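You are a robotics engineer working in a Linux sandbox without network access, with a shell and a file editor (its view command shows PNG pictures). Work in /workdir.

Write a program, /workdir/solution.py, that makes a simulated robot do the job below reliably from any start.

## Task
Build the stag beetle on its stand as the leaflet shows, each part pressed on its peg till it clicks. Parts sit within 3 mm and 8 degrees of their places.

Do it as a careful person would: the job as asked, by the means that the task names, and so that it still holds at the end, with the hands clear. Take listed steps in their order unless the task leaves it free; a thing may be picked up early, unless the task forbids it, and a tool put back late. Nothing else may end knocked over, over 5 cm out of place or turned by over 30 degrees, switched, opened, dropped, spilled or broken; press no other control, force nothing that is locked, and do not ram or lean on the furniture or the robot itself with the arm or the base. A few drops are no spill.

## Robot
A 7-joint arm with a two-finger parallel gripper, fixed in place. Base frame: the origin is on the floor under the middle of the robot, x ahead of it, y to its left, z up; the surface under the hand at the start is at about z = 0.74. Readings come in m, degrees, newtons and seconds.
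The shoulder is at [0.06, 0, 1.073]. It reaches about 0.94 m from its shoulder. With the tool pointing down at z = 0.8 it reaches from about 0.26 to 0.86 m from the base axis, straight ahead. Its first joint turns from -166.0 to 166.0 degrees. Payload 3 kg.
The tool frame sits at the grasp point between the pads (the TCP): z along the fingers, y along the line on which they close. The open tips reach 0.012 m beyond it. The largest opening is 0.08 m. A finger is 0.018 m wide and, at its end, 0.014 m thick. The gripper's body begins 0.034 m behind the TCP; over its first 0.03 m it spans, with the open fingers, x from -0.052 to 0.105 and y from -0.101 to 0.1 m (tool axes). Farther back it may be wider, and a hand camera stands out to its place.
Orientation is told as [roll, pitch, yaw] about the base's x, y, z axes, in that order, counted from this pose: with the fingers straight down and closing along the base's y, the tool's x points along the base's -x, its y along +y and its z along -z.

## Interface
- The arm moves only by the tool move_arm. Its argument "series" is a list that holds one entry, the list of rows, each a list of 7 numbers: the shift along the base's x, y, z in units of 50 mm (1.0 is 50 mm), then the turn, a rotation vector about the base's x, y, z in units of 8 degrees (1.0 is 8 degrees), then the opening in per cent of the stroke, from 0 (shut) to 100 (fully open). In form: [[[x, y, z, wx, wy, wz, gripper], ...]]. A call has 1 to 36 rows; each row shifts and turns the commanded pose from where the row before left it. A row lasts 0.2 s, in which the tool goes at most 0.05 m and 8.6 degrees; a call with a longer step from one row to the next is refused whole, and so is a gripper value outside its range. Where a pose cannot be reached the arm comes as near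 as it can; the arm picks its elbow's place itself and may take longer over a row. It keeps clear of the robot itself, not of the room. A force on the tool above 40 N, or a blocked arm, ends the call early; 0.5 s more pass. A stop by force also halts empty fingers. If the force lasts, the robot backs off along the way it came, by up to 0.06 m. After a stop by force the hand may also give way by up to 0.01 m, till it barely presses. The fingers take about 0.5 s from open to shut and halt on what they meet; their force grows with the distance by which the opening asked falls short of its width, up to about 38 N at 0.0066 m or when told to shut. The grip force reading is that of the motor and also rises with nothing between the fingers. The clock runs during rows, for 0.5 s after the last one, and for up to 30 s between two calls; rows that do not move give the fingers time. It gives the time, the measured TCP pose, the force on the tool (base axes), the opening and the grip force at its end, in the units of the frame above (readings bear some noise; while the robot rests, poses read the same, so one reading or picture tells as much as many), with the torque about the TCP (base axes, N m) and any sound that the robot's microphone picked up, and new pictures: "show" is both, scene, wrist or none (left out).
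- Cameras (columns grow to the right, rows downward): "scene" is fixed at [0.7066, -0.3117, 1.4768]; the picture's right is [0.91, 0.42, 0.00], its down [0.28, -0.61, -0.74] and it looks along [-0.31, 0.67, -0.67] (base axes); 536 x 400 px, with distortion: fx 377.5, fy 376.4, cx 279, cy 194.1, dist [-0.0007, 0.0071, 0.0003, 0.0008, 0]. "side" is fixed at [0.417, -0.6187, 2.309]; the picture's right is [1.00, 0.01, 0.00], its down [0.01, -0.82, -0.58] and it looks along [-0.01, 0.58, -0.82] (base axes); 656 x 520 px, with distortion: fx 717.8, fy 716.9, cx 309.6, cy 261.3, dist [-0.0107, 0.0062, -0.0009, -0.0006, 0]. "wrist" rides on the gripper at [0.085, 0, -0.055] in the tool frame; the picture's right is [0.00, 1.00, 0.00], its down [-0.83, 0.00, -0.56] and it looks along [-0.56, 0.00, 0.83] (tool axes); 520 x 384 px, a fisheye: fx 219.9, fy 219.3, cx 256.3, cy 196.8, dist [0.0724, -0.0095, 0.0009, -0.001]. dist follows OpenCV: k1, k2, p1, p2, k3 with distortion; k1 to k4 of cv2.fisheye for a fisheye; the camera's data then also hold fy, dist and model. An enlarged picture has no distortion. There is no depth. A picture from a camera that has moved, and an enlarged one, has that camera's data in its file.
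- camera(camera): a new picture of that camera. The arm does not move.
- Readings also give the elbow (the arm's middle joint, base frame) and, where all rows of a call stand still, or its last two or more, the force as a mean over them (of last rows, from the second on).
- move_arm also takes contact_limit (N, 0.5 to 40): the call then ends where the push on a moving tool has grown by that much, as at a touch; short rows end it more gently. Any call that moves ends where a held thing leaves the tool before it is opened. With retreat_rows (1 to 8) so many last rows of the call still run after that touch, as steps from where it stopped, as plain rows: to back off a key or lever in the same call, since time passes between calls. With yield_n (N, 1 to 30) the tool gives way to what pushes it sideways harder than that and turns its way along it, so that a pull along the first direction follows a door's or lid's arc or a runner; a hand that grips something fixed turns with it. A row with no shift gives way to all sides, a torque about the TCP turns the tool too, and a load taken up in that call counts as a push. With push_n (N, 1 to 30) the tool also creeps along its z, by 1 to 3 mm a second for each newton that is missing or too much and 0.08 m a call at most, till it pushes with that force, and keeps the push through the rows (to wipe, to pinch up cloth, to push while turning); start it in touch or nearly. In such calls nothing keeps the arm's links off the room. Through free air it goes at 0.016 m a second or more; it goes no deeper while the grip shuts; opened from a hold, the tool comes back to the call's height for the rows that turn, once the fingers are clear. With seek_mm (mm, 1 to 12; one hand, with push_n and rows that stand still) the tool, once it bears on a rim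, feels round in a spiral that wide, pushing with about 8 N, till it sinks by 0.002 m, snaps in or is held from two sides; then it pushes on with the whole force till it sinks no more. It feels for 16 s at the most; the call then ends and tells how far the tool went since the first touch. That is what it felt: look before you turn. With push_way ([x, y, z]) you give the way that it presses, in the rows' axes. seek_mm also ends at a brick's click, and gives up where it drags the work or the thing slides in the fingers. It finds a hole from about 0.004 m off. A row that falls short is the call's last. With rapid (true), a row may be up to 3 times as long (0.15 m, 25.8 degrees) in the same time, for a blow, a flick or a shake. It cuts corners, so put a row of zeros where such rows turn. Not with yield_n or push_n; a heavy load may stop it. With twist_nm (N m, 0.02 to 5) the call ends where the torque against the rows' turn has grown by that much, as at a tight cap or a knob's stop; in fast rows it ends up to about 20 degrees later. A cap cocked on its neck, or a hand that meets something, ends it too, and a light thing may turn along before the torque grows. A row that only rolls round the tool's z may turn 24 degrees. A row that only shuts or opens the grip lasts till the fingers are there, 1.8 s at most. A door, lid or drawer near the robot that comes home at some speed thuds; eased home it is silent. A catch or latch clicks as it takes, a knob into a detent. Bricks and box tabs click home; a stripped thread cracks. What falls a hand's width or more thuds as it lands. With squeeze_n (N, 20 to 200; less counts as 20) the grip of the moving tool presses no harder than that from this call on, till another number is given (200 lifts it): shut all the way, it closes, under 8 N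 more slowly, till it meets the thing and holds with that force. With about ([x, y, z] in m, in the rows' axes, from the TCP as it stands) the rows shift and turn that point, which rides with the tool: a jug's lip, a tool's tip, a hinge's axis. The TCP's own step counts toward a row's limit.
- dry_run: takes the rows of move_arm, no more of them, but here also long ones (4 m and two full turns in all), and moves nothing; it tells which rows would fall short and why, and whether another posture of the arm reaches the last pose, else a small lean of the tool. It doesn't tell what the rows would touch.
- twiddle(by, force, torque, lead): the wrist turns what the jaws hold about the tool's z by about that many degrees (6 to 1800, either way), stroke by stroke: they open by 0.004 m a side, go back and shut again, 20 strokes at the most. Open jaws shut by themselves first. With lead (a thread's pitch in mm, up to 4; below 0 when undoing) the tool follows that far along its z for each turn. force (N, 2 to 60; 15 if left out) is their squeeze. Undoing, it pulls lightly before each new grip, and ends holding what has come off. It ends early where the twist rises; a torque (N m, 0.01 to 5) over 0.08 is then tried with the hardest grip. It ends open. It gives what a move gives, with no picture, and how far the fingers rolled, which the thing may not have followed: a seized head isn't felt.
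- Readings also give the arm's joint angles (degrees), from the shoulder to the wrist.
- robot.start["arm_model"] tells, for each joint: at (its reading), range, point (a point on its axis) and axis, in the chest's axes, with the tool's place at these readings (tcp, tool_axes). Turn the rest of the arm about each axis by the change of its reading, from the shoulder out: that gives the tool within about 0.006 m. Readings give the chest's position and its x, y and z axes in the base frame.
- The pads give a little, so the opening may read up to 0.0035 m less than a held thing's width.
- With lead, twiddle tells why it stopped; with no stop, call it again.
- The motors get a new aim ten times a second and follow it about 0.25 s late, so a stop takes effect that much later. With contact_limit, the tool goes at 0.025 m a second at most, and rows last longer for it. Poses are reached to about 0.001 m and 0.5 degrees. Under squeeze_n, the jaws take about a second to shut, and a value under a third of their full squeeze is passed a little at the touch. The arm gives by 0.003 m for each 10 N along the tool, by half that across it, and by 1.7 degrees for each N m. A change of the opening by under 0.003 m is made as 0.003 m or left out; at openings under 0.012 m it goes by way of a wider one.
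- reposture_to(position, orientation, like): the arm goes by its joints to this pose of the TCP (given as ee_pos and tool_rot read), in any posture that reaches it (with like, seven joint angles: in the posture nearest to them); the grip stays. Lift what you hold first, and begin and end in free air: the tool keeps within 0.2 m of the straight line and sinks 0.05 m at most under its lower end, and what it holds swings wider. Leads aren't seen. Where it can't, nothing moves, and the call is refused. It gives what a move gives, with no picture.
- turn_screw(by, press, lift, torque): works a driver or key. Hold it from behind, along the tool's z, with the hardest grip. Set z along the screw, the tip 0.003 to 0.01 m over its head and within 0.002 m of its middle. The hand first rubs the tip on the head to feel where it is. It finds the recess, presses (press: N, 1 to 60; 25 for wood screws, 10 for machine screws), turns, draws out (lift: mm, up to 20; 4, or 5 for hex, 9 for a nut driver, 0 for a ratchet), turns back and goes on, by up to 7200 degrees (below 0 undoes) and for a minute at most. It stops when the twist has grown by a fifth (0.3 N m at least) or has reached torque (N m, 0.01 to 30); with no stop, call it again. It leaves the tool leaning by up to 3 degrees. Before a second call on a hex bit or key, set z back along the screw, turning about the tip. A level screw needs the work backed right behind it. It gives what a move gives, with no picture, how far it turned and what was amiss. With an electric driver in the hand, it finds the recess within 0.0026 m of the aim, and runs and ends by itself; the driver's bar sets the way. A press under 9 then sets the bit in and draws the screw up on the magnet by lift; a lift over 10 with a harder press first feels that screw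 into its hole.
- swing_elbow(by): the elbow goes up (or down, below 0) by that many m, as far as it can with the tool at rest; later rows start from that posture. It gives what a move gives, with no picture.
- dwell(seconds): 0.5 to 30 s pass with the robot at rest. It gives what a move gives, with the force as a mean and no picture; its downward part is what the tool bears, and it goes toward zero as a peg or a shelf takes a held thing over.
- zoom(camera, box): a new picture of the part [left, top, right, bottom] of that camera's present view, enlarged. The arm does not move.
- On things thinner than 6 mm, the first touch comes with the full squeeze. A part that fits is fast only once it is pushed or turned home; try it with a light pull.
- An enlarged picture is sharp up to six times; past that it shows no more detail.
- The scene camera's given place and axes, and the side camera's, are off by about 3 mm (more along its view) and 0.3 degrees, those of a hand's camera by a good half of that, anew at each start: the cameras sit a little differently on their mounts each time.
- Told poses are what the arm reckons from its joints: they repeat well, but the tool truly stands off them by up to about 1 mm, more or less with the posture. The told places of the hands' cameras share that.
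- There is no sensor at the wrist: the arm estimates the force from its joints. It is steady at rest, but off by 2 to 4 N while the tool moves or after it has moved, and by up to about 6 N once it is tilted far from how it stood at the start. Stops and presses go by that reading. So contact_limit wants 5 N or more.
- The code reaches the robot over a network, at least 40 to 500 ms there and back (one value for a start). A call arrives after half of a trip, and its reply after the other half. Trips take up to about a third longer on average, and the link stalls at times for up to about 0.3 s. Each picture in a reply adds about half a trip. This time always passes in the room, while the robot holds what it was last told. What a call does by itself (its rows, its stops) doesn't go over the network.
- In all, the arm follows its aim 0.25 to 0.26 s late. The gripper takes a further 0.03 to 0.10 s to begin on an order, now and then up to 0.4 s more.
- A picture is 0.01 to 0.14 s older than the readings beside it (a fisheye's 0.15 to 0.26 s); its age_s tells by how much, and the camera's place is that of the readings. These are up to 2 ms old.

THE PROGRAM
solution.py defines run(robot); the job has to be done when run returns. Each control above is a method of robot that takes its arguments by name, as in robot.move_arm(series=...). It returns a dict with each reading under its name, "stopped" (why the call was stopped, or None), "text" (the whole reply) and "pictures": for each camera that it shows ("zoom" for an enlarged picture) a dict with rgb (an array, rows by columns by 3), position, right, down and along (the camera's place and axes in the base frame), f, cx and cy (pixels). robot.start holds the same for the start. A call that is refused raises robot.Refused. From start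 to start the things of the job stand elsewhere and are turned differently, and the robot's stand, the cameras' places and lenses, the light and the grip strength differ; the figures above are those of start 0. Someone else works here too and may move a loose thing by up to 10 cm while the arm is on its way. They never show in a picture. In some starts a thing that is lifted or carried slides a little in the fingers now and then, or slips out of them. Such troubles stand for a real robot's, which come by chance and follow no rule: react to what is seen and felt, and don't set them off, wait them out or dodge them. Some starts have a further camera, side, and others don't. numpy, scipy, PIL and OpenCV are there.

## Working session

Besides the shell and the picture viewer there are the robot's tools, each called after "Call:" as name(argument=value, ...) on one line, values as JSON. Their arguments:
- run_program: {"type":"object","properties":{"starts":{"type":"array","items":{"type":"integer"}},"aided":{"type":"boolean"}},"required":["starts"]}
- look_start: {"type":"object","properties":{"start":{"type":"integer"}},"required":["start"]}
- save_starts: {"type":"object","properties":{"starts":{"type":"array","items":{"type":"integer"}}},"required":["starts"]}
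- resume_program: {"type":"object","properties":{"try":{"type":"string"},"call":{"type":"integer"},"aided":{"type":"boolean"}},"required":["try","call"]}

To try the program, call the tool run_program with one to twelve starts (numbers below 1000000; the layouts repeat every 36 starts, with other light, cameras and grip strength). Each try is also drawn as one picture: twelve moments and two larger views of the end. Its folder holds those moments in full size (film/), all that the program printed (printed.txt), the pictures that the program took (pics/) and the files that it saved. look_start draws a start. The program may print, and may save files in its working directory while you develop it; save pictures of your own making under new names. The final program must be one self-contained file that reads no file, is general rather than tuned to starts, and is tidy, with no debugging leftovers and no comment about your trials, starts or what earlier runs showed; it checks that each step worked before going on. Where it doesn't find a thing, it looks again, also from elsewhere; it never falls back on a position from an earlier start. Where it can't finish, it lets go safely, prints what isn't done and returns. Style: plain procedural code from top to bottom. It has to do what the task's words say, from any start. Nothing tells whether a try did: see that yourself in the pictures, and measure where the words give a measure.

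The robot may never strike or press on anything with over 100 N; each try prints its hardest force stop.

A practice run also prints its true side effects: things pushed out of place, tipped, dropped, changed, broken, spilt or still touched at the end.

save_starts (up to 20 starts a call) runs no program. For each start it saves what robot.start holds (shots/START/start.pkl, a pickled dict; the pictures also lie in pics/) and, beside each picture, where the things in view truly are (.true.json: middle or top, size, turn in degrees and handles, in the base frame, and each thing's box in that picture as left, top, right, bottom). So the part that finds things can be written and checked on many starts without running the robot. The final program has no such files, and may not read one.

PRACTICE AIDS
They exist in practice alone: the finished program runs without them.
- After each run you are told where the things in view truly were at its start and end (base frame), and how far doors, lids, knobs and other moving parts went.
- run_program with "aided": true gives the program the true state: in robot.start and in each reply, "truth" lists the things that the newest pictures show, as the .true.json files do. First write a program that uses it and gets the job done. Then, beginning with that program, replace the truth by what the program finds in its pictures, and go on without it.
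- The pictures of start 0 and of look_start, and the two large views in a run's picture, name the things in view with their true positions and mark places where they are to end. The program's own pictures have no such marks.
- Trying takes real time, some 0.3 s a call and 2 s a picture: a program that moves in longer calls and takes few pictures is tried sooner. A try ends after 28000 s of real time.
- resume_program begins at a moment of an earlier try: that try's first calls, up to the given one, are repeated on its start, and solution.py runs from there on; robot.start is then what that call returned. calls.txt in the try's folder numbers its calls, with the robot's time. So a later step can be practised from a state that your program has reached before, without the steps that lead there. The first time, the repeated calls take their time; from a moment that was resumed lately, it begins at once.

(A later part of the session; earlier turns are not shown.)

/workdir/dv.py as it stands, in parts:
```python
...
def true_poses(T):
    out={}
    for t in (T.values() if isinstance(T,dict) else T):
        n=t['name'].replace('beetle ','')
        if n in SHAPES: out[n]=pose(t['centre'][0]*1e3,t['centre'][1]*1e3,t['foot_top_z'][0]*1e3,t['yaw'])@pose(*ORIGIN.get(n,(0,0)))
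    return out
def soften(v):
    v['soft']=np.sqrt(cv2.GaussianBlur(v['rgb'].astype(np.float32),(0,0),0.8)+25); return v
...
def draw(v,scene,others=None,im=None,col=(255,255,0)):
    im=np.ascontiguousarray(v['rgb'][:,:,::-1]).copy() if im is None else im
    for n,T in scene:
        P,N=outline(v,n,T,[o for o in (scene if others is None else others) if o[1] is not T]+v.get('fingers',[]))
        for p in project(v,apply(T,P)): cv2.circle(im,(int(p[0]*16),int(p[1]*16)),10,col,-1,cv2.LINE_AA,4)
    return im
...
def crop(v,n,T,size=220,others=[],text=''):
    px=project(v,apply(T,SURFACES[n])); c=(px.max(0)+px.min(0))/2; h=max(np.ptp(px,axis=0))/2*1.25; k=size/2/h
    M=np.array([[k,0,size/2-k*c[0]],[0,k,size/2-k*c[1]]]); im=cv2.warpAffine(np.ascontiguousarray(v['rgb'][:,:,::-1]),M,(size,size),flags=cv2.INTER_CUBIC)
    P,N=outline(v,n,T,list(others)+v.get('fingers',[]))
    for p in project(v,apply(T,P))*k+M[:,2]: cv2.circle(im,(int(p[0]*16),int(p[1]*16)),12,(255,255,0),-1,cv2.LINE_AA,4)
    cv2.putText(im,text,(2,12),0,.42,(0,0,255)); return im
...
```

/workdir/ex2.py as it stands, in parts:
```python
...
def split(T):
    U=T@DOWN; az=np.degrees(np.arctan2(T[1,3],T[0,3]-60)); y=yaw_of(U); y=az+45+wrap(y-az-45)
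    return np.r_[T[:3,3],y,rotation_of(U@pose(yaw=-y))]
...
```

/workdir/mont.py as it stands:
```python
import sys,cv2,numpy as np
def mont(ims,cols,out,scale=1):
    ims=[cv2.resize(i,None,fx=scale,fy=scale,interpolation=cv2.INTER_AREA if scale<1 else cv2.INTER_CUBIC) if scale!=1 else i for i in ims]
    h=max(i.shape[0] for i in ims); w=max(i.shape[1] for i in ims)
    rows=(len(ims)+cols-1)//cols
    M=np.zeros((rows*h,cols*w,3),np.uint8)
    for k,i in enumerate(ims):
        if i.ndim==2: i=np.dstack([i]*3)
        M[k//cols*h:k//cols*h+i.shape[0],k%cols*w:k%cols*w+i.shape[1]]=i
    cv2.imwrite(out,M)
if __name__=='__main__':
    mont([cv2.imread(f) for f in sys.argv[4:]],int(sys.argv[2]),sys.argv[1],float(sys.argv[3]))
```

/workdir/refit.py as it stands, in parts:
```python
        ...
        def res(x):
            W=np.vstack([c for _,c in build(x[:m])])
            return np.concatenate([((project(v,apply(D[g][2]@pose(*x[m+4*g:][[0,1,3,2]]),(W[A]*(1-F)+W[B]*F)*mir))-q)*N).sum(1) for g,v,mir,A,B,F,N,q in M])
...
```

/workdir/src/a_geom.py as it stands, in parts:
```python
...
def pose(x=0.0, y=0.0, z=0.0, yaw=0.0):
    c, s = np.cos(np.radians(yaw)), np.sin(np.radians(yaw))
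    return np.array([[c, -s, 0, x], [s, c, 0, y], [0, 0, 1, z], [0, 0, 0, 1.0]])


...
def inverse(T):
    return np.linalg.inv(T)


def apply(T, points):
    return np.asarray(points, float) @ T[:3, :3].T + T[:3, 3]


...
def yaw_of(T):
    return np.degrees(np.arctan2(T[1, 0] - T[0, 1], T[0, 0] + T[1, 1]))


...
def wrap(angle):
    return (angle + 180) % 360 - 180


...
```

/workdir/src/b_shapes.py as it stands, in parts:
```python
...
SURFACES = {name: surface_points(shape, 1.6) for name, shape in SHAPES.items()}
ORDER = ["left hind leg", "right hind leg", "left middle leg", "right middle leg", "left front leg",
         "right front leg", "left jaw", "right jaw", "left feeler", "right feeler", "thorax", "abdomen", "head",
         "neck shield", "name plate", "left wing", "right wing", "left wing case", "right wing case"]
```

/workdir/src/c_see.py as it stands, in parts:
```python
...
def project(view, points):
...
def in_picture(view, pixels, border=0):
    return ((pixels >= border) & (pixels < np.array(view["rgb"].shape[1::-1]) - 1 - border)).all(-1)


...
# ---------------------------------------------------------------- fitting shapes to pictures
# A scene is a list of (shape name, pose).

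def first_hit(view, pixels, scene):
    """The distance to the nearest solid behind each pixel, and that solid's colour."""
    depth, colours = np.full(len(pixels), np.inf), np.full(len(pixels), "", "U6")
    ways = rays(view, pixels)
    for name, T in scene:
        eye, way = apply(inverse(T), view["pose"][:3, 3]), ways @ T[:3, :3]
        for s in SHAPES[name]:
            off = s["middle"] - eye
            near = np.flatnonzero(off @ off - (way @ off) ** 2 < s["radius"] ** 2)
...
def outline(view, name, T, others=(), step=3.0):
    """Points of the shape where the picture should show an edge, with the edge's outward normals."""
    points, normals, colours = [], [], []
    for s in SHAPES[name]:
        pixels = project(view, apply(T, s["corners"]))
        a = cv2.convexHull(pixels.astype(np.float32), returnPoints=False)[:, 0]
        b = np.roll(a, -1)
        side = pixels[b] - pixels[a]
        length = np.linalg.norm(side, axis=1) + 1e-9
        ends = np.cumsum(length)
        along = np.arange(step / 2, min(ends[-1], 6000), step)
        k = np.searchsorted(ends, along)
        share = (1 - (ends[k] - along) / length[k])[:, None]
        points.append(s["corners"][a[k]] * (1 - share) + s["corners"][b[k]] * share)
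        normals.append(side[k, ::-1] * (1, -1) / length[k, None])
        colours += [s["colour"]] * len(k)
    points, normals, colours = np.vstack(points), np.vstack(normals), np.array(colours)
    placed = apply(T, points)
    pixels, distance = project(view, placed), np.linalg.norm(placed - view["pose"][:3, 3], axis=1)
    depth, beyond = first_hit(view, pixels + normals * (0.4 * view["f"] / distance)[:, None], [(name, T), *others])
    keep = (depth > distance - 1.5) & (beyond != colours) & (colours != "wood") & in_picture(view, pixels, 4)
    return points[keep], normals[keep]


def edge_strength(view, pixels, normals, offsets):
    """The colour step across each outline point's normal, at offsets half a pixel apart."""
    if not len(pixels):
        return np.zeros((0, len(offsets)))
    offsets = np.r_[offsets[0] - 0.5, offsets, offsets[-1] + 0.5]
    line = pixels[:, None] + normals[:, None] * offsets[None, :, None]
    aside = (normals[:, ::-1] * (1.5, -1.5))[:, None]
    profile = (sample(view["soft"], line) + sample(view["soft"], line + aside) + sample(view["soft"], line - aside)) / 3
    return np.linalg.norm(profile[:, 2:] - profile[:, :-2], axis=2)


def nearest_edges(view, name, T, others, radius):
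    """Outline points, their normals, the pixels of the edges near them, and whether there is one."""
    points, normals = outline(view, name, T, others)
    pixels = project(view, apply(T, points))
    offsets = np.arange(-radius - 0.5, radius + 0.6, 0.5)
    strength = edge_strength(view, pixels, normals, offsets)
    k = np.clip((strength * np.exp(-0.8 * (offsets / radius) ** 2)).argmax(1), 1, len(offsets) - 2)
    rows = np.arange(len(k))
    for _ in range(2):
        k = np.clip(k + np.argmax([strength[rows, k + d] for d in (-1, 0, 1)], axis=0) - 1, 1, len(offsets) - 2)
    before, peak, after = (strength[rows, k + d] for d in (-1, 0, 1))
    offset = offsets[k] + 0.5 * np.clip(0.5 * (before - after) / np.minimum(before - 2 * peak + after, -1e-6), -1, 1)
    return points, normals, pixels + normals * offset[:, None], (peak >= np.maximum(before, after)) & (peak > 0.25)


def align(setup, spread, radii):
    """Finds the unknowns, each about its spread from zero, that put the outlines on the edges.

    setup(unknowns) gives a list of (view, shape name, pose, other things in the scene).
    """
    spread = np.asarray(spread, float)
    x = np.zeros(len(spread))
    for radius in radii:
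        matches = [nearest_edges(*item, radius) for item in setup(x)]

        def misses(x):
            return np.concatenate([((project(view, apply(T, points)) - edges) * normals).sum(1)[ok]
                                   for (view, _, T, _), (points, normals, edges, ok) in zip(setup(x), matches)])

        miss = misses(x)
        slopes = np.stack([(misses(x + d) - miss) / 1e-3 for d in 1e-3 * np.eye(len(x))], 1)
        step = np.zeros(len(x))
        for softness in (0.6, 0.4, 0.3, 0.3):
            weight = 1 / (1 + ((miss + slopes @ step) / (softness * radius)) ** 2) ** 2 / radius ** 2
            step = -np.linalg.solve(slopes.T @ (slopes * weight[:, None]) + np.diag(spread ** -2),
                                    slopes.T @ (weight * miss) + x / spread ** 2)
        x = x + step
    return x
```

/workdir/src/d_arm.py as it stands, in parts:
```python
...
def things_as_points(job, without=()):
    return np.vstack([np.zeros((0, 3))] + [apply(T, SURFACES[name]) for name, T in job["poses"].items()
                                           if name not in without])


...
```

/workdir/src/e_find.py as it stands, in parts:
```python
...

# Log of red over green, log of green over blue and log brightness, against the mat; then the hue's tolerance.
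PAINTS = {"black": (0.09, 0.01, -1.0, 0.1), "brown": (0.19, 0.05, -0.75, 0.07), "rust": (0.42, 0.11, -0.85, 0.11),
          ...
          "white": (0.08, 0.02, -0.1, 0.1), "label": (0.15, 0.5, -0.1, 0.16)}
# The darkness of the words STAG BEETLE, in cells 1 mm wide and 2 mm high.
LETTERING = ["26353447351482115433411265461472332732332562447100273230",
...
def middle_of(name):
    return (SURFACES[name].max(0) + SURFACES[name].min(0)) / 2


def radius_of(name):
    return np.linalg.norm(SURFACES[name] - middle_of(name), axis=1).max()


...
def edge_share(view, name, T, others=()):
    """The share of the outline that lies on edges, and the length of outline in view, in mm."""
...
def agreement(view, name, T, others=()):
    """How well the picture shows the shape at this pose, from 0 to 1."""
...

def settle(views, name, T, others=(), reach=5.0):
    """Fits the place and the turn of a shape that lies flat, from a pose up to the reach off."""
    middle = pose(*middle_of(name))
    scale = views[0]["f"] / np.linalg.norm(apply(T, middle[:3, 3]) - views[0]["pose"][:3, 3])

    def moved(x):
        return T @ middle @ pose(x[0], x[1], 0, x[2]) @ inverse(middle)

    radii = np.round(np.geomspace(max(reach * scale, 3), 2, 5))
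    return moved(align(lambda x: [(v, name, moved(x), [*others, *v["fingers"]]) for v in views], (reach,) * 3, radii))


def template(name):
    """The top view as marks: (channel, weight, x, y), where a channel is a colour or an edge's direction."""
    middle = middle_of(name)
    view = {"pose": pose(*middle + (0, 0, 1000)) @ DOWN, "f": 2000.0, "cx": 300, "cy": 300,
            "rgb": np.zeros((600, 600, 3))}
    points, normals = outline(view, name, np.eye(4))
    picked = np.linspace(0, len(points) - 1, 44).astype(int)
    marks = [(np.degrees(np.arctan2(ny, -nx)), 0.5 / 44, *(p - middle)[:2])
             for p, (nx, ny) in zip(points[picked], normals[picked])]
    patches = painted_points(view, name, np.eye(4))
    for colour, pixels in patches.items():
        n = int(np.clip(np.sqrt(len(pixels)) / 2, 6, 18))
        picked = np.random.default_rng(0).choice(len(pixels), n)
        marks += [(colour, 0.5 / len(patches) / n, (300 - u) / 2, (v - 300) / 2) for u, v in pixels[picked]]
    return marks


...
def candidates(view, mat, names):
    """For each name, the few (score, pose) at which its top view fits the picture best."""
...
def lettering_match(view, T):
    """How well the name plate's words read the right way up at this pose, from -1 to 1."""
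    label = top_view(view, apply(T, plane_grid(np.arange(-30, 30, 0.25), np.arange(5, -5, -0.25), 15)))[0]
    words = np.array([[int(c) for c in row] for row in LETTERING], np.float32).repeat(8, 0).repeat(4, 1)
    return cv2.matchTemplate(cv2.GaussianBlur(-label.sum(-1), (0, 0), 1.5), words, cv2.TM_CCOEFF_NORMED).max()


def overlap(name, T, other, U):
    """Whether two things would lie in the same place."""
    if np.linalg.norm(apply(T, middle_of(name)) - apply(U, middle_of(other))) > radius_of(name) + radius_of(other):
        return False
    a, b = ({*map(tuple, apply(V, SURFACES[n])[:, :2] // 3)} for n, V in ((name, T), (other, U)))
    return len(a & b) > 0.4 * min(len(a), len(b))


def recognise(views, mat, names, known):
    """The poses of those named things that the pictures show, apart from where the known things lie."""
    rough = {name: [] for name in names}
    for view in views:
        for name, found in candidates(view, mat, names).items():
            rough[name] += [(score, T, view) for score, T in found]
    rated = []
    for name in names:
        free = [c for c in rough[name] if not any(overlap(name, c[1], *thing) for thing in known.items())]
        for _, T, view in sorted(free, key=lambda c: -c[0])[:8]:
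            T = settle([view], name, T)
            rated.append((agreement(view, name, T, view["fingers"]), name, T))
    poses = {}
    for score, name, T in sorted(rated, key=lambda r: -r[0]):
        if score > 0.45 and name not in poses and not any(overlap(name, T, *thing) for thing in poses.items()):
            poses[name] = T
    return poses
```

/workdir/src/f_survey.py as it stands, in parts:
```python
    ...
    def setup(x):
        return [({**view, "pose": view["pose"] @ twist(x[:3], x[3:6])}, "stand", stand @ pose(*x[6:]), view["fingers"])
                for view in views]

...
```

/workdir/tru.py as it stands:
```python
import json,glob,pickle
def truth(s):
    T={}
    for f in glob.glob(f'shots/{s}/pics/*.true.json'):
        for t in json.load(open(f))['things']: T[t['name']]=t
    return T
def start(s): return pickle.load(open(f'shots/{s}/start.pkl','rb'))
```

```bash
cd /workdir && cat runs/016_start35/dry.txt; echo; cat >> dv.py <<'E'
def jobs(pat='runs/016_start*/log.pkl'):
    for f in sorted(glob.glob(pat)):
        job,(V,E)=pickle.load(open(f,'rb'))
        for v in V+[v for e in E for v in e]: soften(v)
        yield int(f.split('start')[1].split('/')[0]),job,V,E
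def plan_view(job,extra=(),text=''):
    C=apply(inverse(job['mat']),np.vstack([job['room'],things_as_points(job),*extra])); C=C[np.argsort(C[:,2])]
    im=np.zeros((480,1400,3),np.uint8); col=cv2.applyColorMap((np.clip(C[:,2]/150+.08,0,1)*255).astype(np.uint8)[:,None],cv2.COLORMAP_TURBO)[:,0]
    u=(C[:,0]+700).astype(int); w=(280-C[:,1]).astype(int); m=(u>=0)&(u<1399)&(w>=0)&(w<479)
    for du in (0,1):
        for dv in (0,1): im[w[m]+dv,u[m]+du]=col[m]
    cv2.putText(im,text,(2,14),0,.5,(255,255,255)); return im
E
cat > t8.py <<'E'
exec(open('dv.py').read())
ims=[]
for s,job,V,E in jobs():
    ims.append(plan_view(job,text=str(s))); print(s,[n for n in ORDER if n not in job['poses']])
    P=true_poses(tru.truth(s))
    print('  ',[(n,(inverse(P[n])@T)[:2,3].round(1).tolist(),round(yaw_of(inverse(P[n])@T))) for n,T in job['poses'].items() if n in P and (np.abs((inverse(P[n])@T)[:2,3]).max()>2.5 or abs(yaw_of(inverse(P[n])@T))>3)])
mont(ims,2,'v/a.png',0.7)
E
python3 t8.py
```

```text
{'stopped': None, 'text': 'would fall short: row 2, 3 (row 2: the arm is stretched; short by 0.786 m and 0.0 degrees; another posture of the arm reaches the last pose)', 'would fall short': 'row 2, 3 (row 2: the arm is stretched; short by 0.786 m and 0.0 degrees; another posture of the arm reaches the last pose)', 'truth': [{'name': 'beetle stand', 'centre': [0.623, 0.108, 0.762], 'size': [0.11, 0.225, 0.045], 'yaw': -89.0, 'tilt': 0, 'foot_top_z': [0.74, 0.785]}, {'name': 'beetle abdomen', 'centre': [0.619, -0.229, 0.751], 'size': [0.048, 0.059, 0.022], 'yaw': -128.0, 'tilt': 0, 'foot_top_z': [0.74, 0.762]}, {'name': 'beetle thorax', 'centre': [0.613, 0.488, 0.759], 'size': [0.056, 0.048, 0.039], 'yaw': -160.0, 'tilt': 0, 'foot_top_z': [0.74, 0.779]}, {'name': 'neck shield', 'centre':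 [0.84, -0.168, 0.754], 'size': [0.061, 0.031, 0.027], 'yaw': -82.0, 'tilt': 0, 'foot_top_z': [0.74, 0.767]}, {'name': 'beetle head', 'centre': [0.547, 0.607, 0.752], 'size': [0.078, 0.036, 0.024], 'yaw': -8.0, 'tilt': 0, 'foot_top_z': [0.74, 0.764]}, {'name': 'name plate', 'centre': [0.535, -0.287, 0.747], 'size': [0.064, 0.018, 0.015], 'yaw': -52.0, 'tilt': 0, 'foot_top_z': [0.74, 0.755]}, {'name': 'left front leg', 'centre': [0.669, 0.275, 0.746], 'size': [0.08, 0.079, 0.012], 'yaw': -88.0, 'tilt': 0, 'foot_top_z': [0.74, 0.752]}, {'name': 'left middle leg', 'centre': [0.545, 0.379, 0.746], 'size': [0.104, 0.06, 0.012], 'yaw': -87.0, 'tilt': 0, 'foot_top_z': [0.74, 0.752]}, {'name': 'left hind leg', 'centre': [0.54, 0.275, 0.746], 'size': [0.076, 0.108, 0.012], 'yaw': -120.0, 'tilt': 0, 'foot_top_z': [0.74, 0.752]}, {'name': 'left jaw', 'centre': [0.798, 0.427, 0.746], 'size': [0.03, 0.081, 0.012], 'yaw': -61.0, 'tilt': 0, 'foot_top_z': [0.74, 0.752]}, {'name': 'left feeler', 'centre': [0.676, 0.379, 0.746], 'size': [0.039, 0.046, 0.011], 'yaw': -98.0, 'tilt': 0, 'foot_top_z': [0.74, 0.751]}, {'name': 'left wing', 'centre': [0.763, 0.297, 0.745], 'size': [0.125, 0.049, 0.011], 'yaw': -87.0, 'tilt': 0, 'foot_top_z': [0.74, 0.751]}, {'name': 'left wing case', 'centre': [0.738, 0.554, 0.748], 'size': [0.112, 0.041, 0.016], 'yaw': 88.0, 'tilt': 0, 'foot_top_z': [0.74, 0.756]}, {'name': 'right front leg', 'centre': [0.677, -0.023, 0.746], 'size': [0.08, 0.079, 0.012], 'yaw': -178.0, 'tilt': 0, 'foot_top_z': [0.74, 0.752]}, {'name': 'right middle leg', 'centre': [0.576, -0.11, 0.746], 'size': [0.104, 0.06, 0.012], 'yaw': -81.0, 'tilt': 0, 'foot_top_z': [0.74, 0.752]}, {'name': 'right hind leg', 'centre': [0.542, -0.031, 0.746], 'size': [0.076, 0.108, 0.012], 'yaw': -54.0, 'tilt':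 0, 'foot_top_z': [0.74, 0.752]}], 'pictures': {}}
14 []
   [('right hind leg', [-0.3, -2.7], 0)]
16 []
   [('neck shield', [0.4, 2.7], 0)]
19 []
   [('right front leg', [2.9, 0.9], 0), ('right middle leg', [3.2, -0.4], 0), ('neck shield', [3.9, 1.5], -1), ('abdomen', [1.6, 2.6], 0)]
24 []
   [('name plate', [0.2, 0.6], -180)]
32 []
   []
35 ['neck shield']
   []
```

View /workdir/v/a.png

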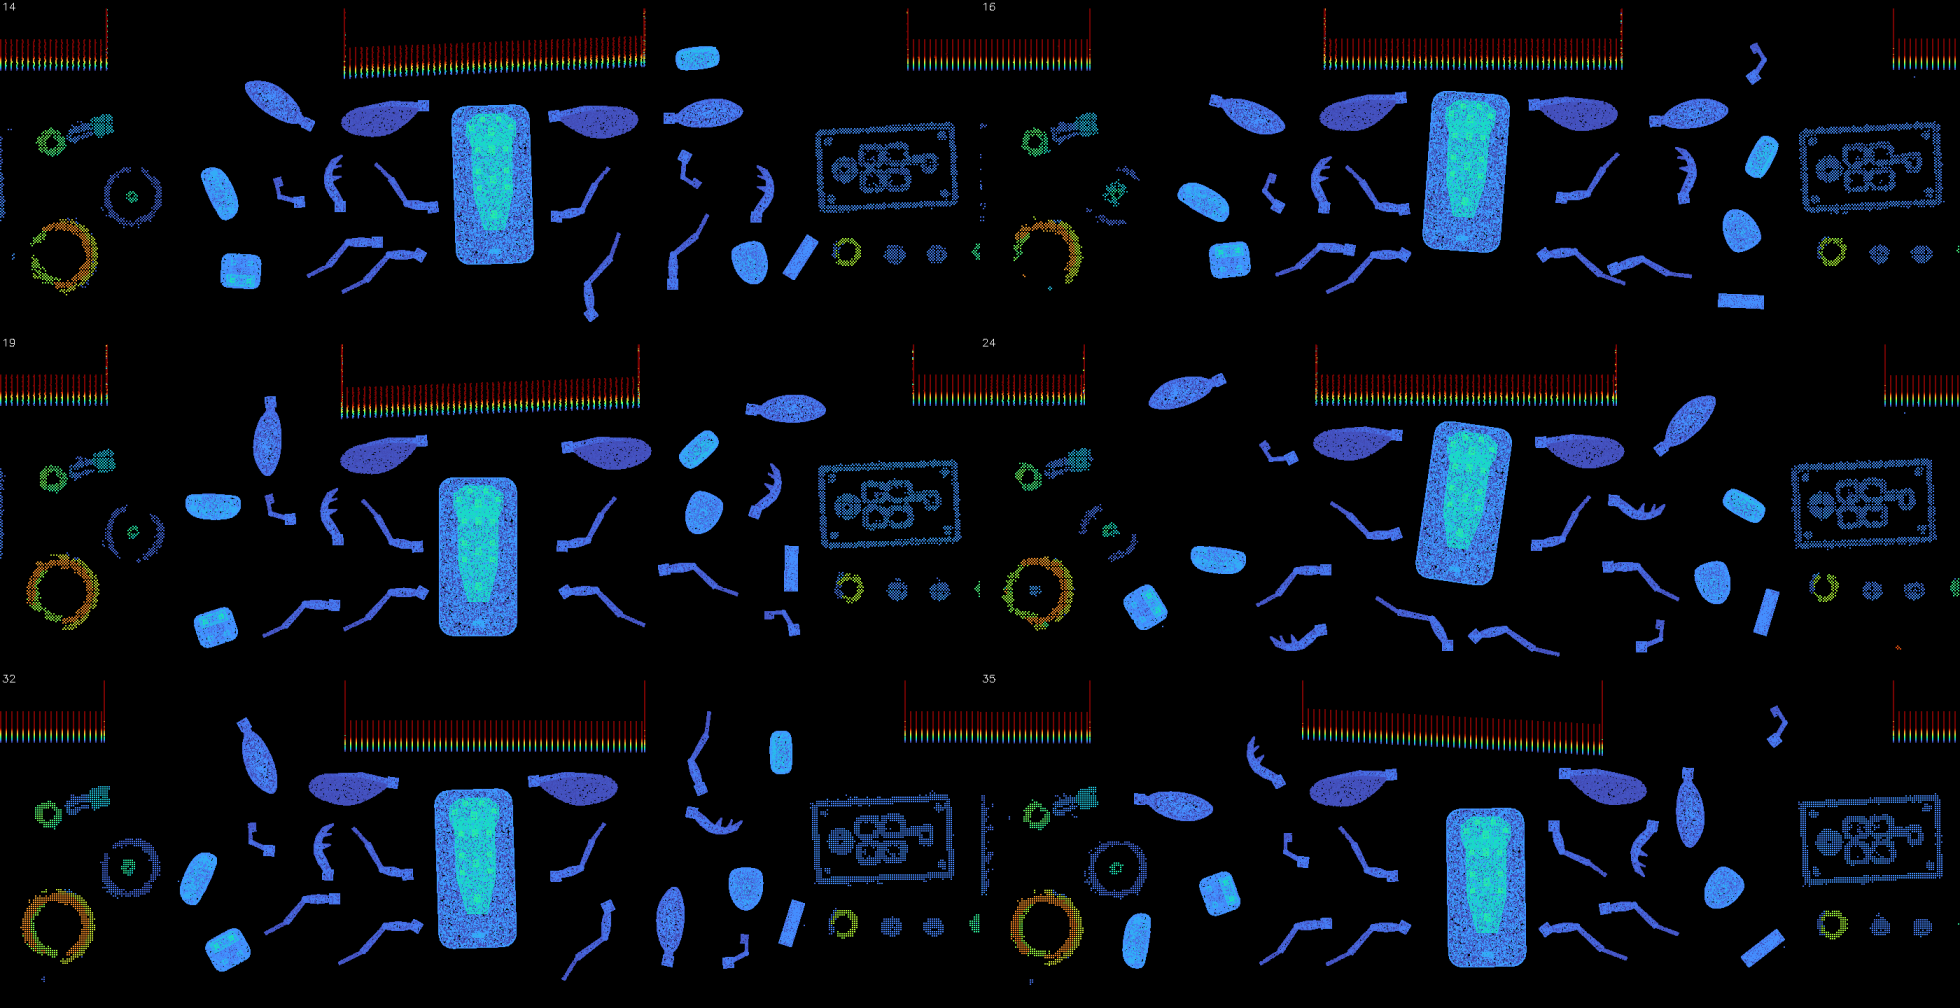

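```bash
cd /workdir && cat > t9.py <<'E'
exec(open('dv.py').read())
ims=[]
for s,job,V,E in jobs():
    P=true_poses(tru.truth(s))
    for n in ('neck shield','name plate'):
        T=P[n].copy(); T[2,3]=job['mat'][2,3]
        vs=[v for v in V if in_picture(v,project(v,apply(T,SURFACES[n])),2).all()]
        vs=sorted(vs,key=lambda v:np.linalg.norm(v['pose'][:3,3]-T[:3,3]))[:2]
        for v in vs:
            U=settle([v],n,T); c=candidates(v,job['mat'],[n])[n]
            F=settle([v],n,U@pose(*middle_of(n)[:2],0,180)@pose(*-middle_of(n)[:2]))
            txt=f"{s} {agreement(v,n,U):.2f}/{agreement(v,n,F):.2f} e{edge_share(v,n,U)[0]:.2f}"
            if n=='name plate': txt+=f" L{lettering_match(v,U):.2f}/{lettering_match(v,F):.2f}"
            print(s,n,[(round(sc,2),int(np.linalg.norm((C-T)[:2,3])),int(wrap(yaw_of(C)-yaw_of(T)))) for sc,C in c])
            ims.append(crop(v,n,U,260,text=txt))
mont(ims,6,'v/a.png')
E
python3 t9.py
```

```text
14 neck shield [(0.75, 2, -3), (0.58, 4, -179), (0.51, 309, -131), (0.44, 17, 4)]
14 neck shield [(0.73, 2, -3), (0.59, 5, -179), (0.49, 350, 84), (0.49, 260, -3)]
14 name plate [(0.64, 3, -2), (0.63, 2, -178), (0.42, 105, -58), (0.41, 107, 117)]
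14 name plate [(0.68, 3, -2), (0.64, 2, -178), (0.44, 330, 141), (0.44, 326, -50)]
16 neck shield [(0.81, 2, 2), (0.61, 196, -61), (0.56, 217, 114), (0.54, 1, 178)]
16 neck shield [(0.8, 2, 2), (0.59, 1, 178), (0.55, 195, -61), (0.51, 18, -5)]
16 name plate [(0.68, 3, 3), (0.66, 1, 179), (0.49, 21, 3), (0.48, 341, 163)]
16 name plate [(0.71, 2, 3), (0.68, 1, 179), (0.53, 22, 3), (0.48, 212, -116)]
19 neck shield [(0.8, 5, -3), (0.62, 208, 44), (0.56, 5, -179), (0.54, 223, -131)]
19 neck shield [(0.82, 4, -3), (0.57, 4, -179), (0.51, 17, -3), (0.49, 351, -131)]
19 name plate [(0.65, 4, -2), (0.63, 0, -178), (0.52, 208, -42), (0.49, 208, 133)]
19 name plate [(0.69, 3, -2), (0.66, 2, -178), (0.55, 206, -42), (0.51, 210, 133)]
24 neck shield [(0.74, 0, 1), (0.58, 1, -174), (0.53, 146, -78), (0.46, 20, 1)]
24 neck shield [(0.79, 0, 1), (0.56, 3, 177), (0.47, 20, 1), (0.47, 27, 177)]
24 name plate [(0.58, 4, -1), (0.56, 2, -177), (0.51, 155, 78), (0.5, 156, -105)]
24 name plate [(0.68, 2, -1), (0.64, 2, -177), (0.53, 155, 78), (0.51, 222, -73)]
32 neck shield [(0.75, 2, 1), (0.56, 2, 177), (0.46, 19, -7), (0.45, 27, 177)]
32 neck shield [(0.75, 3, 1), (0.54, 239, 161), (0.52, 3, 177), (0.52, 22, -175)]
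32 name plate [(0.57, 3, -1), (0.56, 2, -177), (0.49, 245, -161), (0.47, 245, 15)]
32 name plate [(0.67, 1, -1), (0.65, 1, 175), (0.5, 246, -161), (0.47, 245, 15)]
35 neck shield [(0.76, 4, 0), (0.53, 23, 176), (0.51, 0, 176), (0.49, 319, 32)]
35 neck shield [(0.77, 4, 0), (0.54, 21, -176), (0.51, 1, 176), (0.5, 20, 0)]
35 name plate [(0.57, 0, 2), (0.56, 0, 178), (0.46, 91, -38), (0.45, 74, -38)]
35 name plate [(0.58, 3, 2), (0.57, 0, 178), (0.54, 322, -22), (0.5, 322, 154)]
```

View /workdir/v/a.png

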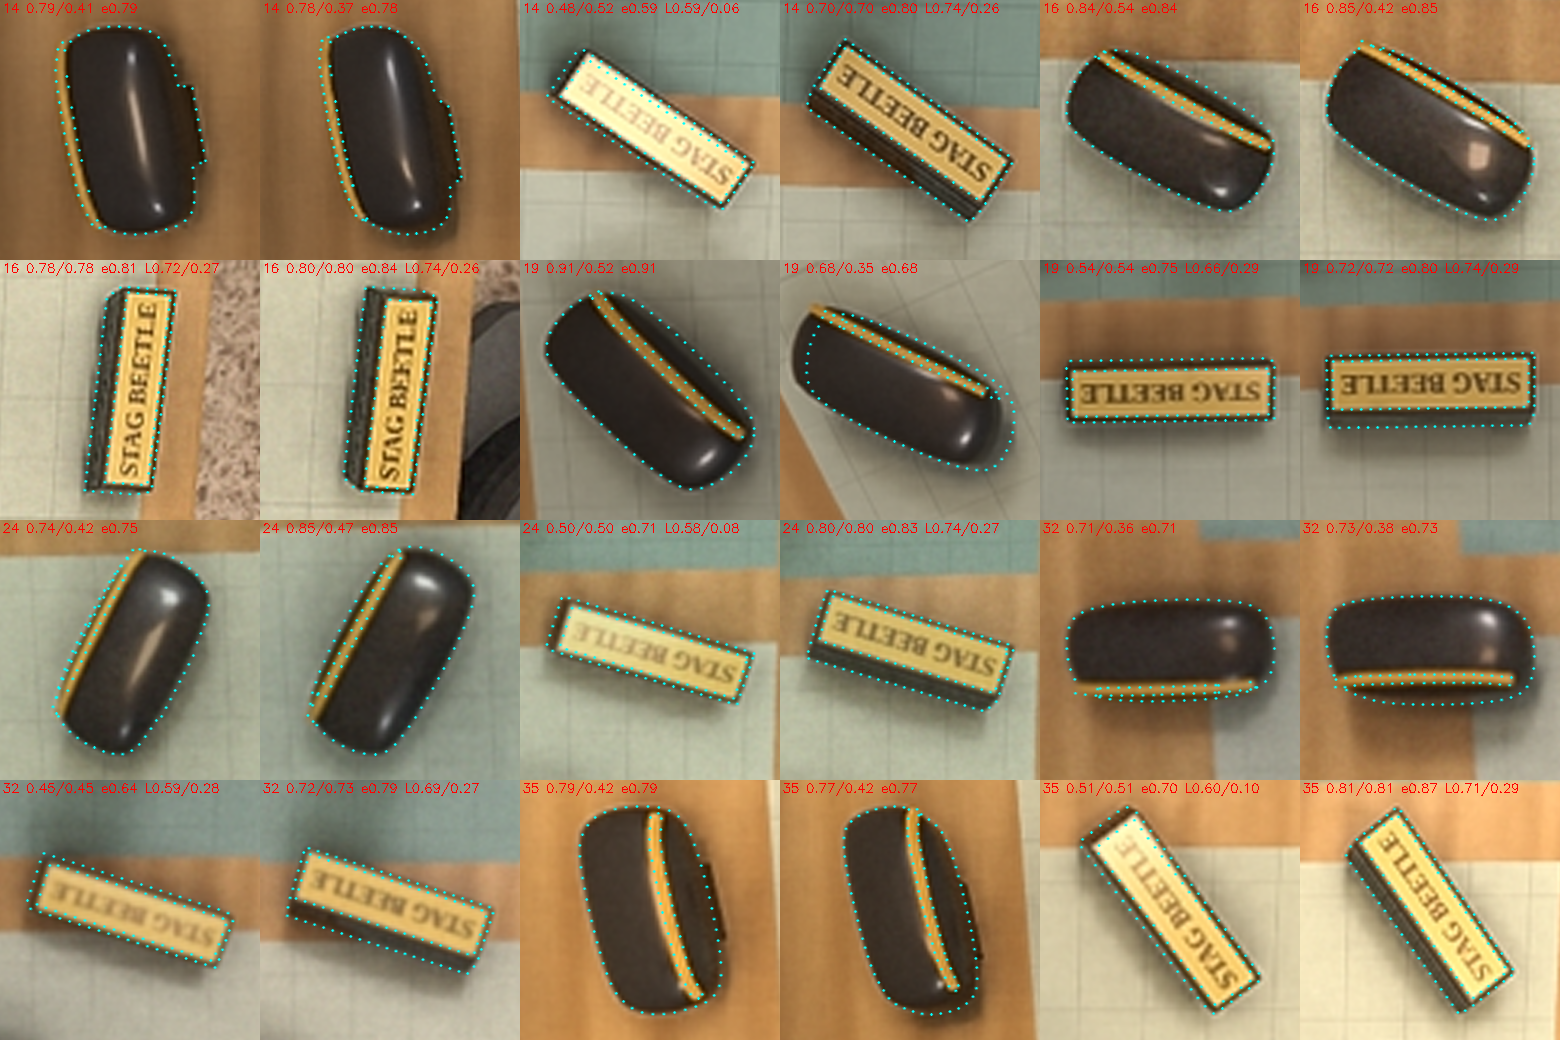

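```bash
cd /workdir && cat > t10.py <<'E'
exec(open('dv.py').read())
for s,job,V,E in jobs('runs/016_start35/log.pkl'):
    P=true_poses(tru.truth(s)); n='neck shield'; T=P[n]
    R=[(sc,C,i) for i,v in enumerate(V) for sc,C in candidates(v,job['mat'],[n])[n]]
    for sc,C,i in sorted(R,key=lambda r:-r[0])[:8]:
        U=settle([V[i]],n,C); print(i,round(sc,2),(inverse(T)@C)[:2,3].round(1),round(yaw_of(inverse(T)@C)),'->',(inverse(T)@U)[:2,3].round(1),round(yaw_of(inverse(T)@U)),round(agreement(V[i],n,U,V[i]['fingers']),2),round(edge_share(V[i],n,U)[0],2))
    print([m for m,U in job['poses'].items() if overlap(n,T,m,U)])
    for i in (4,5):
        v=V[i]
        for d in ((0,0),(3,0),(-3,0),(0,3),(0,-3),(3,3),(-3,-3)):
            U=settle([v],n,T@pose(*d)); print(i,d,(inverse(T)@U)[:2,3].round(1),round(yaw_of(inverse(T)@U)),round(agreement(v,n,U),2))
E
python3 t10.py
```

```text
4 0.77 [0.3 4.8] 0 -> [0.8 4.9] 0 0.25 0.35
5 0.76 [0.2 4.8] 0 -> [-0.   5.2] 0 0.23 0.34
0 0.56 [-805.3 -192. ] -96 -> [-808.  -192.2] -97 0.42 0.6
0 0.54 [-865.3   27.4] 8 -> [-864.    27.1] 6 0.3 0.48
1 0.54 [-805.4 -192.4] -104 -> [-808.8 -192.5] -102 0.34 0.56
4 0.54 [  1.7 -21.8] -176 -> [  1.4 -23.1] -175 0.14 0.31
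1 0.53 [-690.4 -136.7] 104 -> [-690.8 -137.6] 103 0.3 0.43
5 0.53 [  0.9 -23.7] 176 -> [  1.2 -24.6] 176 0.28 0.44
[]
4 (0, 0) [-1.1  0.5] 0 0.77
4 (3, 0) [-1.1  0.5] 0 0.77
4 (-3, 0) [-1.2  0.5] 1 0.77
4 (0, 3) [-1.1  0.5] 1 0.77
4 (0, -3) [-1.1  0.5] 0 0.77
4 (3, 3) [-1.1  0.5] 0 0.77
4 (-3, -3) [-5.4 -1. ] -1 0.47
5 (0, 0) [-0.1  0.5] 0 0.79
5 (3, 0) [0.  0.5] 0 0.78
5 (-3, 0) [-0.2  0.5] 0 0.78
5 (0, 3) [-0.1  0.6] 0 0.79
5 (0, -3) [ 0.1 -2.5] 0 0.34
5 (3, 3) [0.  0.6] 0 0.78
5 (-3, -3) [-0.3 -2.5] 0 0.34
```

```bash
cd /workdir && cat > t11.py <<'E'
exec(open('dv.py').read())
rng=np.random.default_rng(0); res={}
for s,job,V,E in jobs():
    if s==19: continue
    P=true_poses(tru.truth(s))
    for n in ['neck shield','head','thorax','abdomen','name plate','left feeler','left jaw','left hind leg','left wing','left wing case']:
        T=P[n].copy(); T[2,3]=job['mat'][2,3]
        v=min([v for v in V if in_picture(v,project(v,apply(T,SURFACES[n])),2).all()],key=lambda v:np.linalg.norm(v['pose'][:3,3]-T[:3,3]))
        U=settle([v],n,T); a=agreement(v,n,U); m=pose(*middle_of(n))
        for k in range(12):
            an=rng.uniform(0,6.3); W=settle([v],n,U@m@pose(5*np.cos(an),5*np.sin(an),0,rng.uniform(-4,4))@inverse(m))
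            ok=np.linalg.norm(apply(W,middle_of(n))-apply(U,middle_of(n)))<1
            res.setdefault(n,[]).append((ok,a,0 if ok else agreement(v,n,W)))
for n,r in res.items(): r=np.array(r); print(n,r[:,0].mean().round(2),r[:,1].min().round(2),r[:,1].mean().round(2),r[:,2].max().round(2))
E
python3 t11.py
python3 - <<'E'
s=open('/workdir/src/c_see.py').read()
s=s.replace('''# A scene is a list of (shape name, pose).
''','''# A scene is a list of (shape name, pose).

# Log of red over green, log of green over blue and log brightness, against the mat; then the hue's tolerance.
PAINTS = {"black": (0.09, 0.01, -1.0, 0.1), "brown": (0.19, 0.05, -0.75, 0.07), "rust": (0.42, 0.11, -0.85, 0.11),
          "wood": (0.26, 0.3, -0.3, 0.07), "amber": (0.25, 0.48, -0.22, 0.1), "yellow": (0.17, 0.56, -0.1, 0.14),
          "red": (0.78, 0.04, -0.55, 0.2), "blue": (-0.22, -0.43, -0.45, 0.17), "green": (-0.43, 0.4, -0.65, 0.18),
          "white": (0.08, 0.02, -0.1, 0.1), "label": (0.15, 0.5, -0.1, 0.16)}
BRIGHTNESS = {"": -0.15, **{colour: paint[2] for colour, paint in PAINTS.items()}}

''')
s=s.replace('''    """Points of the shape where the picture should show an edge, with the edge's outward normals."""''','''    """Points of the shape where the picture should show an edge, its normals, and if it gets brighter along them."""''')
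s=s.replace('''    return points[keep], normals[keep]
''','''    rise = np.array([BRIGHTNESS.get(b, np.nan) - BRIGHTNESS.get(a, np.nan) for a, b in zip(colours, beyond)])
    return points[keep], normals[keep], 1 * (rise[keep] > 0.42) - (rise[keep] < -0.42)
''')
s=s.replace('def edge_strength(view, pixels, normals, offsets):','def edge_strength(view, pixels, normals, rises, offsets):')
s=s.replace('''    return np.linalg.norm(profile[:, 2:] - profile[:, :-2], axis=2)
''','''    step = profile[:, 2:] - profile[:, :-2]
    return np.linalg.norm(step, axis=2) * (step.sum(2) * rises[:, None] >= 0)
''')
s=s.replace('''    points, normals = outline(view, name, T, others)
    pixels = project(view, apply(T, points))
    offsets''','''    points, normals, rises = outline(view, name, T, others)
    pixels = project(view, apply(T, points))
    offsets''').replace('edge_strength(view, pixels, normals, offsets)','edge_strength(view, pixels, normals, rises, offsets)')
open('/workdir/src/c_see.py','w').write(s)
s=open('/workdir/src/e_find.py').read()
a=s.index('# Log of red'); b=s.index('# The darkness')
s=s[:a]+s[b:]
s=s.replace('points, normals = outline(view, name, np.eye(4))','points, normals, _ = outline(view, name, np.eye(4))')
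s=s.replace('''            T = settle([view], name, T)
''','''            T = settle([view], name, T)
            if name == "name plate":
                T = max(T, T @ pose(yaw=180), key=lambda U: lettering_match(view, U))
''')
open('/workdir/src/e_find.py','w').write(s)
s=open('/workdir/dv.py').read().replace('P,N=outline','P,N,_=outline'); open('/workdir/dv.py','w').write(s)
E
echo; python3 t11.py; grep -n "outline(" refit.py
```

```text
neck shield 0.53 0.71 0.77 0.66
head 0.9 0.72 0.8 0.58
thorax 0.75 0.72 0.77 0.41
abdomen 1.0 0.86 0.89 0.0
name plate 0.73 0.45 0.55 0.66
left feeler 0.03 0.92 0.94 0.69
left jaw 0.47 0.59 0.69 0.57
left hind leg 0.27 0.91 0.93 0.69
left wing 0.75 0.7 0.72 0.51
left wing case 0.65 0.82 0.9 0.65

neck shield 0.77 0.71 0.78 0.66
head 0.97 0.72 0.8 0.4
thorax 0.95 0.72 0.77 0.36
abdomen 1.0 0.86 0.89 0.0
name plate 0.63 0.48 0.62 0.69
left feeler 0.48 0.9 0.93 0.67
left jaw 0.58 0.58 0.68 0.53
left hind leg 0.72 0.91 0.93 0.67
left wing 0.9 0.69 0.72 0.53
left wing case 0.73 0.82 0.9 0.66
```

```bash
cd /workdir && python3 - <<'E'
s=open('/workdir/src/c_see.py').read()
a=s.index('def align(')
s=s[:a]+'''def rough_alignment(setup, spread):
    """Tries many values of the unknowns, each up to its spread from zero, for the most outline on edges."""
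    x = np.zeros(len(spread))
    outlines = [outline(*item, 5.0) for item in setup(x)]

    def offsets(x):
        return np.concatenate([(project(view, apply(T, points)) * normals).sum(1)
                               for (view, _, T, _), (points, normals, _) in zip(setup(x), outlines)])

    slopes = np.stack([(offsets(d) - offsets(x)) / 1e-3 for d in 1e-3 * np.eye(len(x))], 1)
    if not len(slopes):
        return x
    reach = int(np.clip(np.percentile(abs(slopes) @ spread, 90), 3, 70))
    strength = np.vstack([edge_strength(view, project(view, apply(T, points)), normals, rises,
                                        np.arange(-reach, reach + 0.1, 0.5))
                          for (view, _, T, _), (points, normals, rises) in zip(setup(x), outlines)])
    chance = np.random.default_rng(0)
    for scale in (1, 0.4, 0.15):
        votes = ndimage.gaussian_filter1d(strength / (strength + 2), 0.16 * reach * scale)
        tries = x + chance.uniform(-scale, scale, (1500, len(x))) * spread
        k = np.clip(2 * (tries @ slopes.T + reach) + 0.5, 0, 4 * reach).astype(int)
        x = tries[votes[np.arange(len(votes)), k].sum(1).argmax()]
    return x


def align(setup, spread, radii, search=None):
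    """Finds the unknowns, each about its spread from zero, that put the outlines on the edges.

    setup(unknowns) gives a list of (view, shape name, pose, other things in the scene).
    """
    spread = np.asarray(spread, float)
    x = rough_alignment(setup, np.asarray(search, float)) if search else np.zeros(len(spread))
'''+s[s.index('    for radius in radii:'):]
open('/workdir/src/c_see.py','w').write(s)
s=open('/workdir/src/e_find.py').read()
a=s.index('def settle('); b=s.index('def template(')
s=s[:a]+'''def settle(views, name, T, others=(), reach=7.0):
    """Fits the place and the turn of a shape that lies flat, from a pose up to the reach off."""
    middle = pose(*middle_of(name))

    def moved(x):
        return T @ middle @ pose(x[0], x[1], 0, x[2]) @ inverse(middle)

    spread = (reach, reach, reach * 40 / radius_of(name))
    return moved(align(lambda x: [(v, name, moved(x), [*others, *v["fingers"]]) for v in views],
                       spread, (4, 3, 2), spread))


'''+s[b:]
open('/workdir/src/e_find.py','w').write(s)
E
time python3 t11.py
```

```text
neck shield 1.0 0.7 0.78 0.0
head 1.0 0.72 0.8 0.0
thorax 1.0 0.73 0.77 0.0
abdomen 1.0 0.85 0.89 0.0
name plate 0.98 0.48 0.62 0.56
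left feeler 1.0 0.9 0.93 0.0
left jaw 1.0 0.58 0.67 0.0
left hind leg 1.0 0.92 0.93 0.0
left wing 1.0 0.7 0.71 0.0
left wing case 1.0 0.82 0.9 0.0
real	0m6.014s
user	0m9.385s
sys	0m0.116s
```

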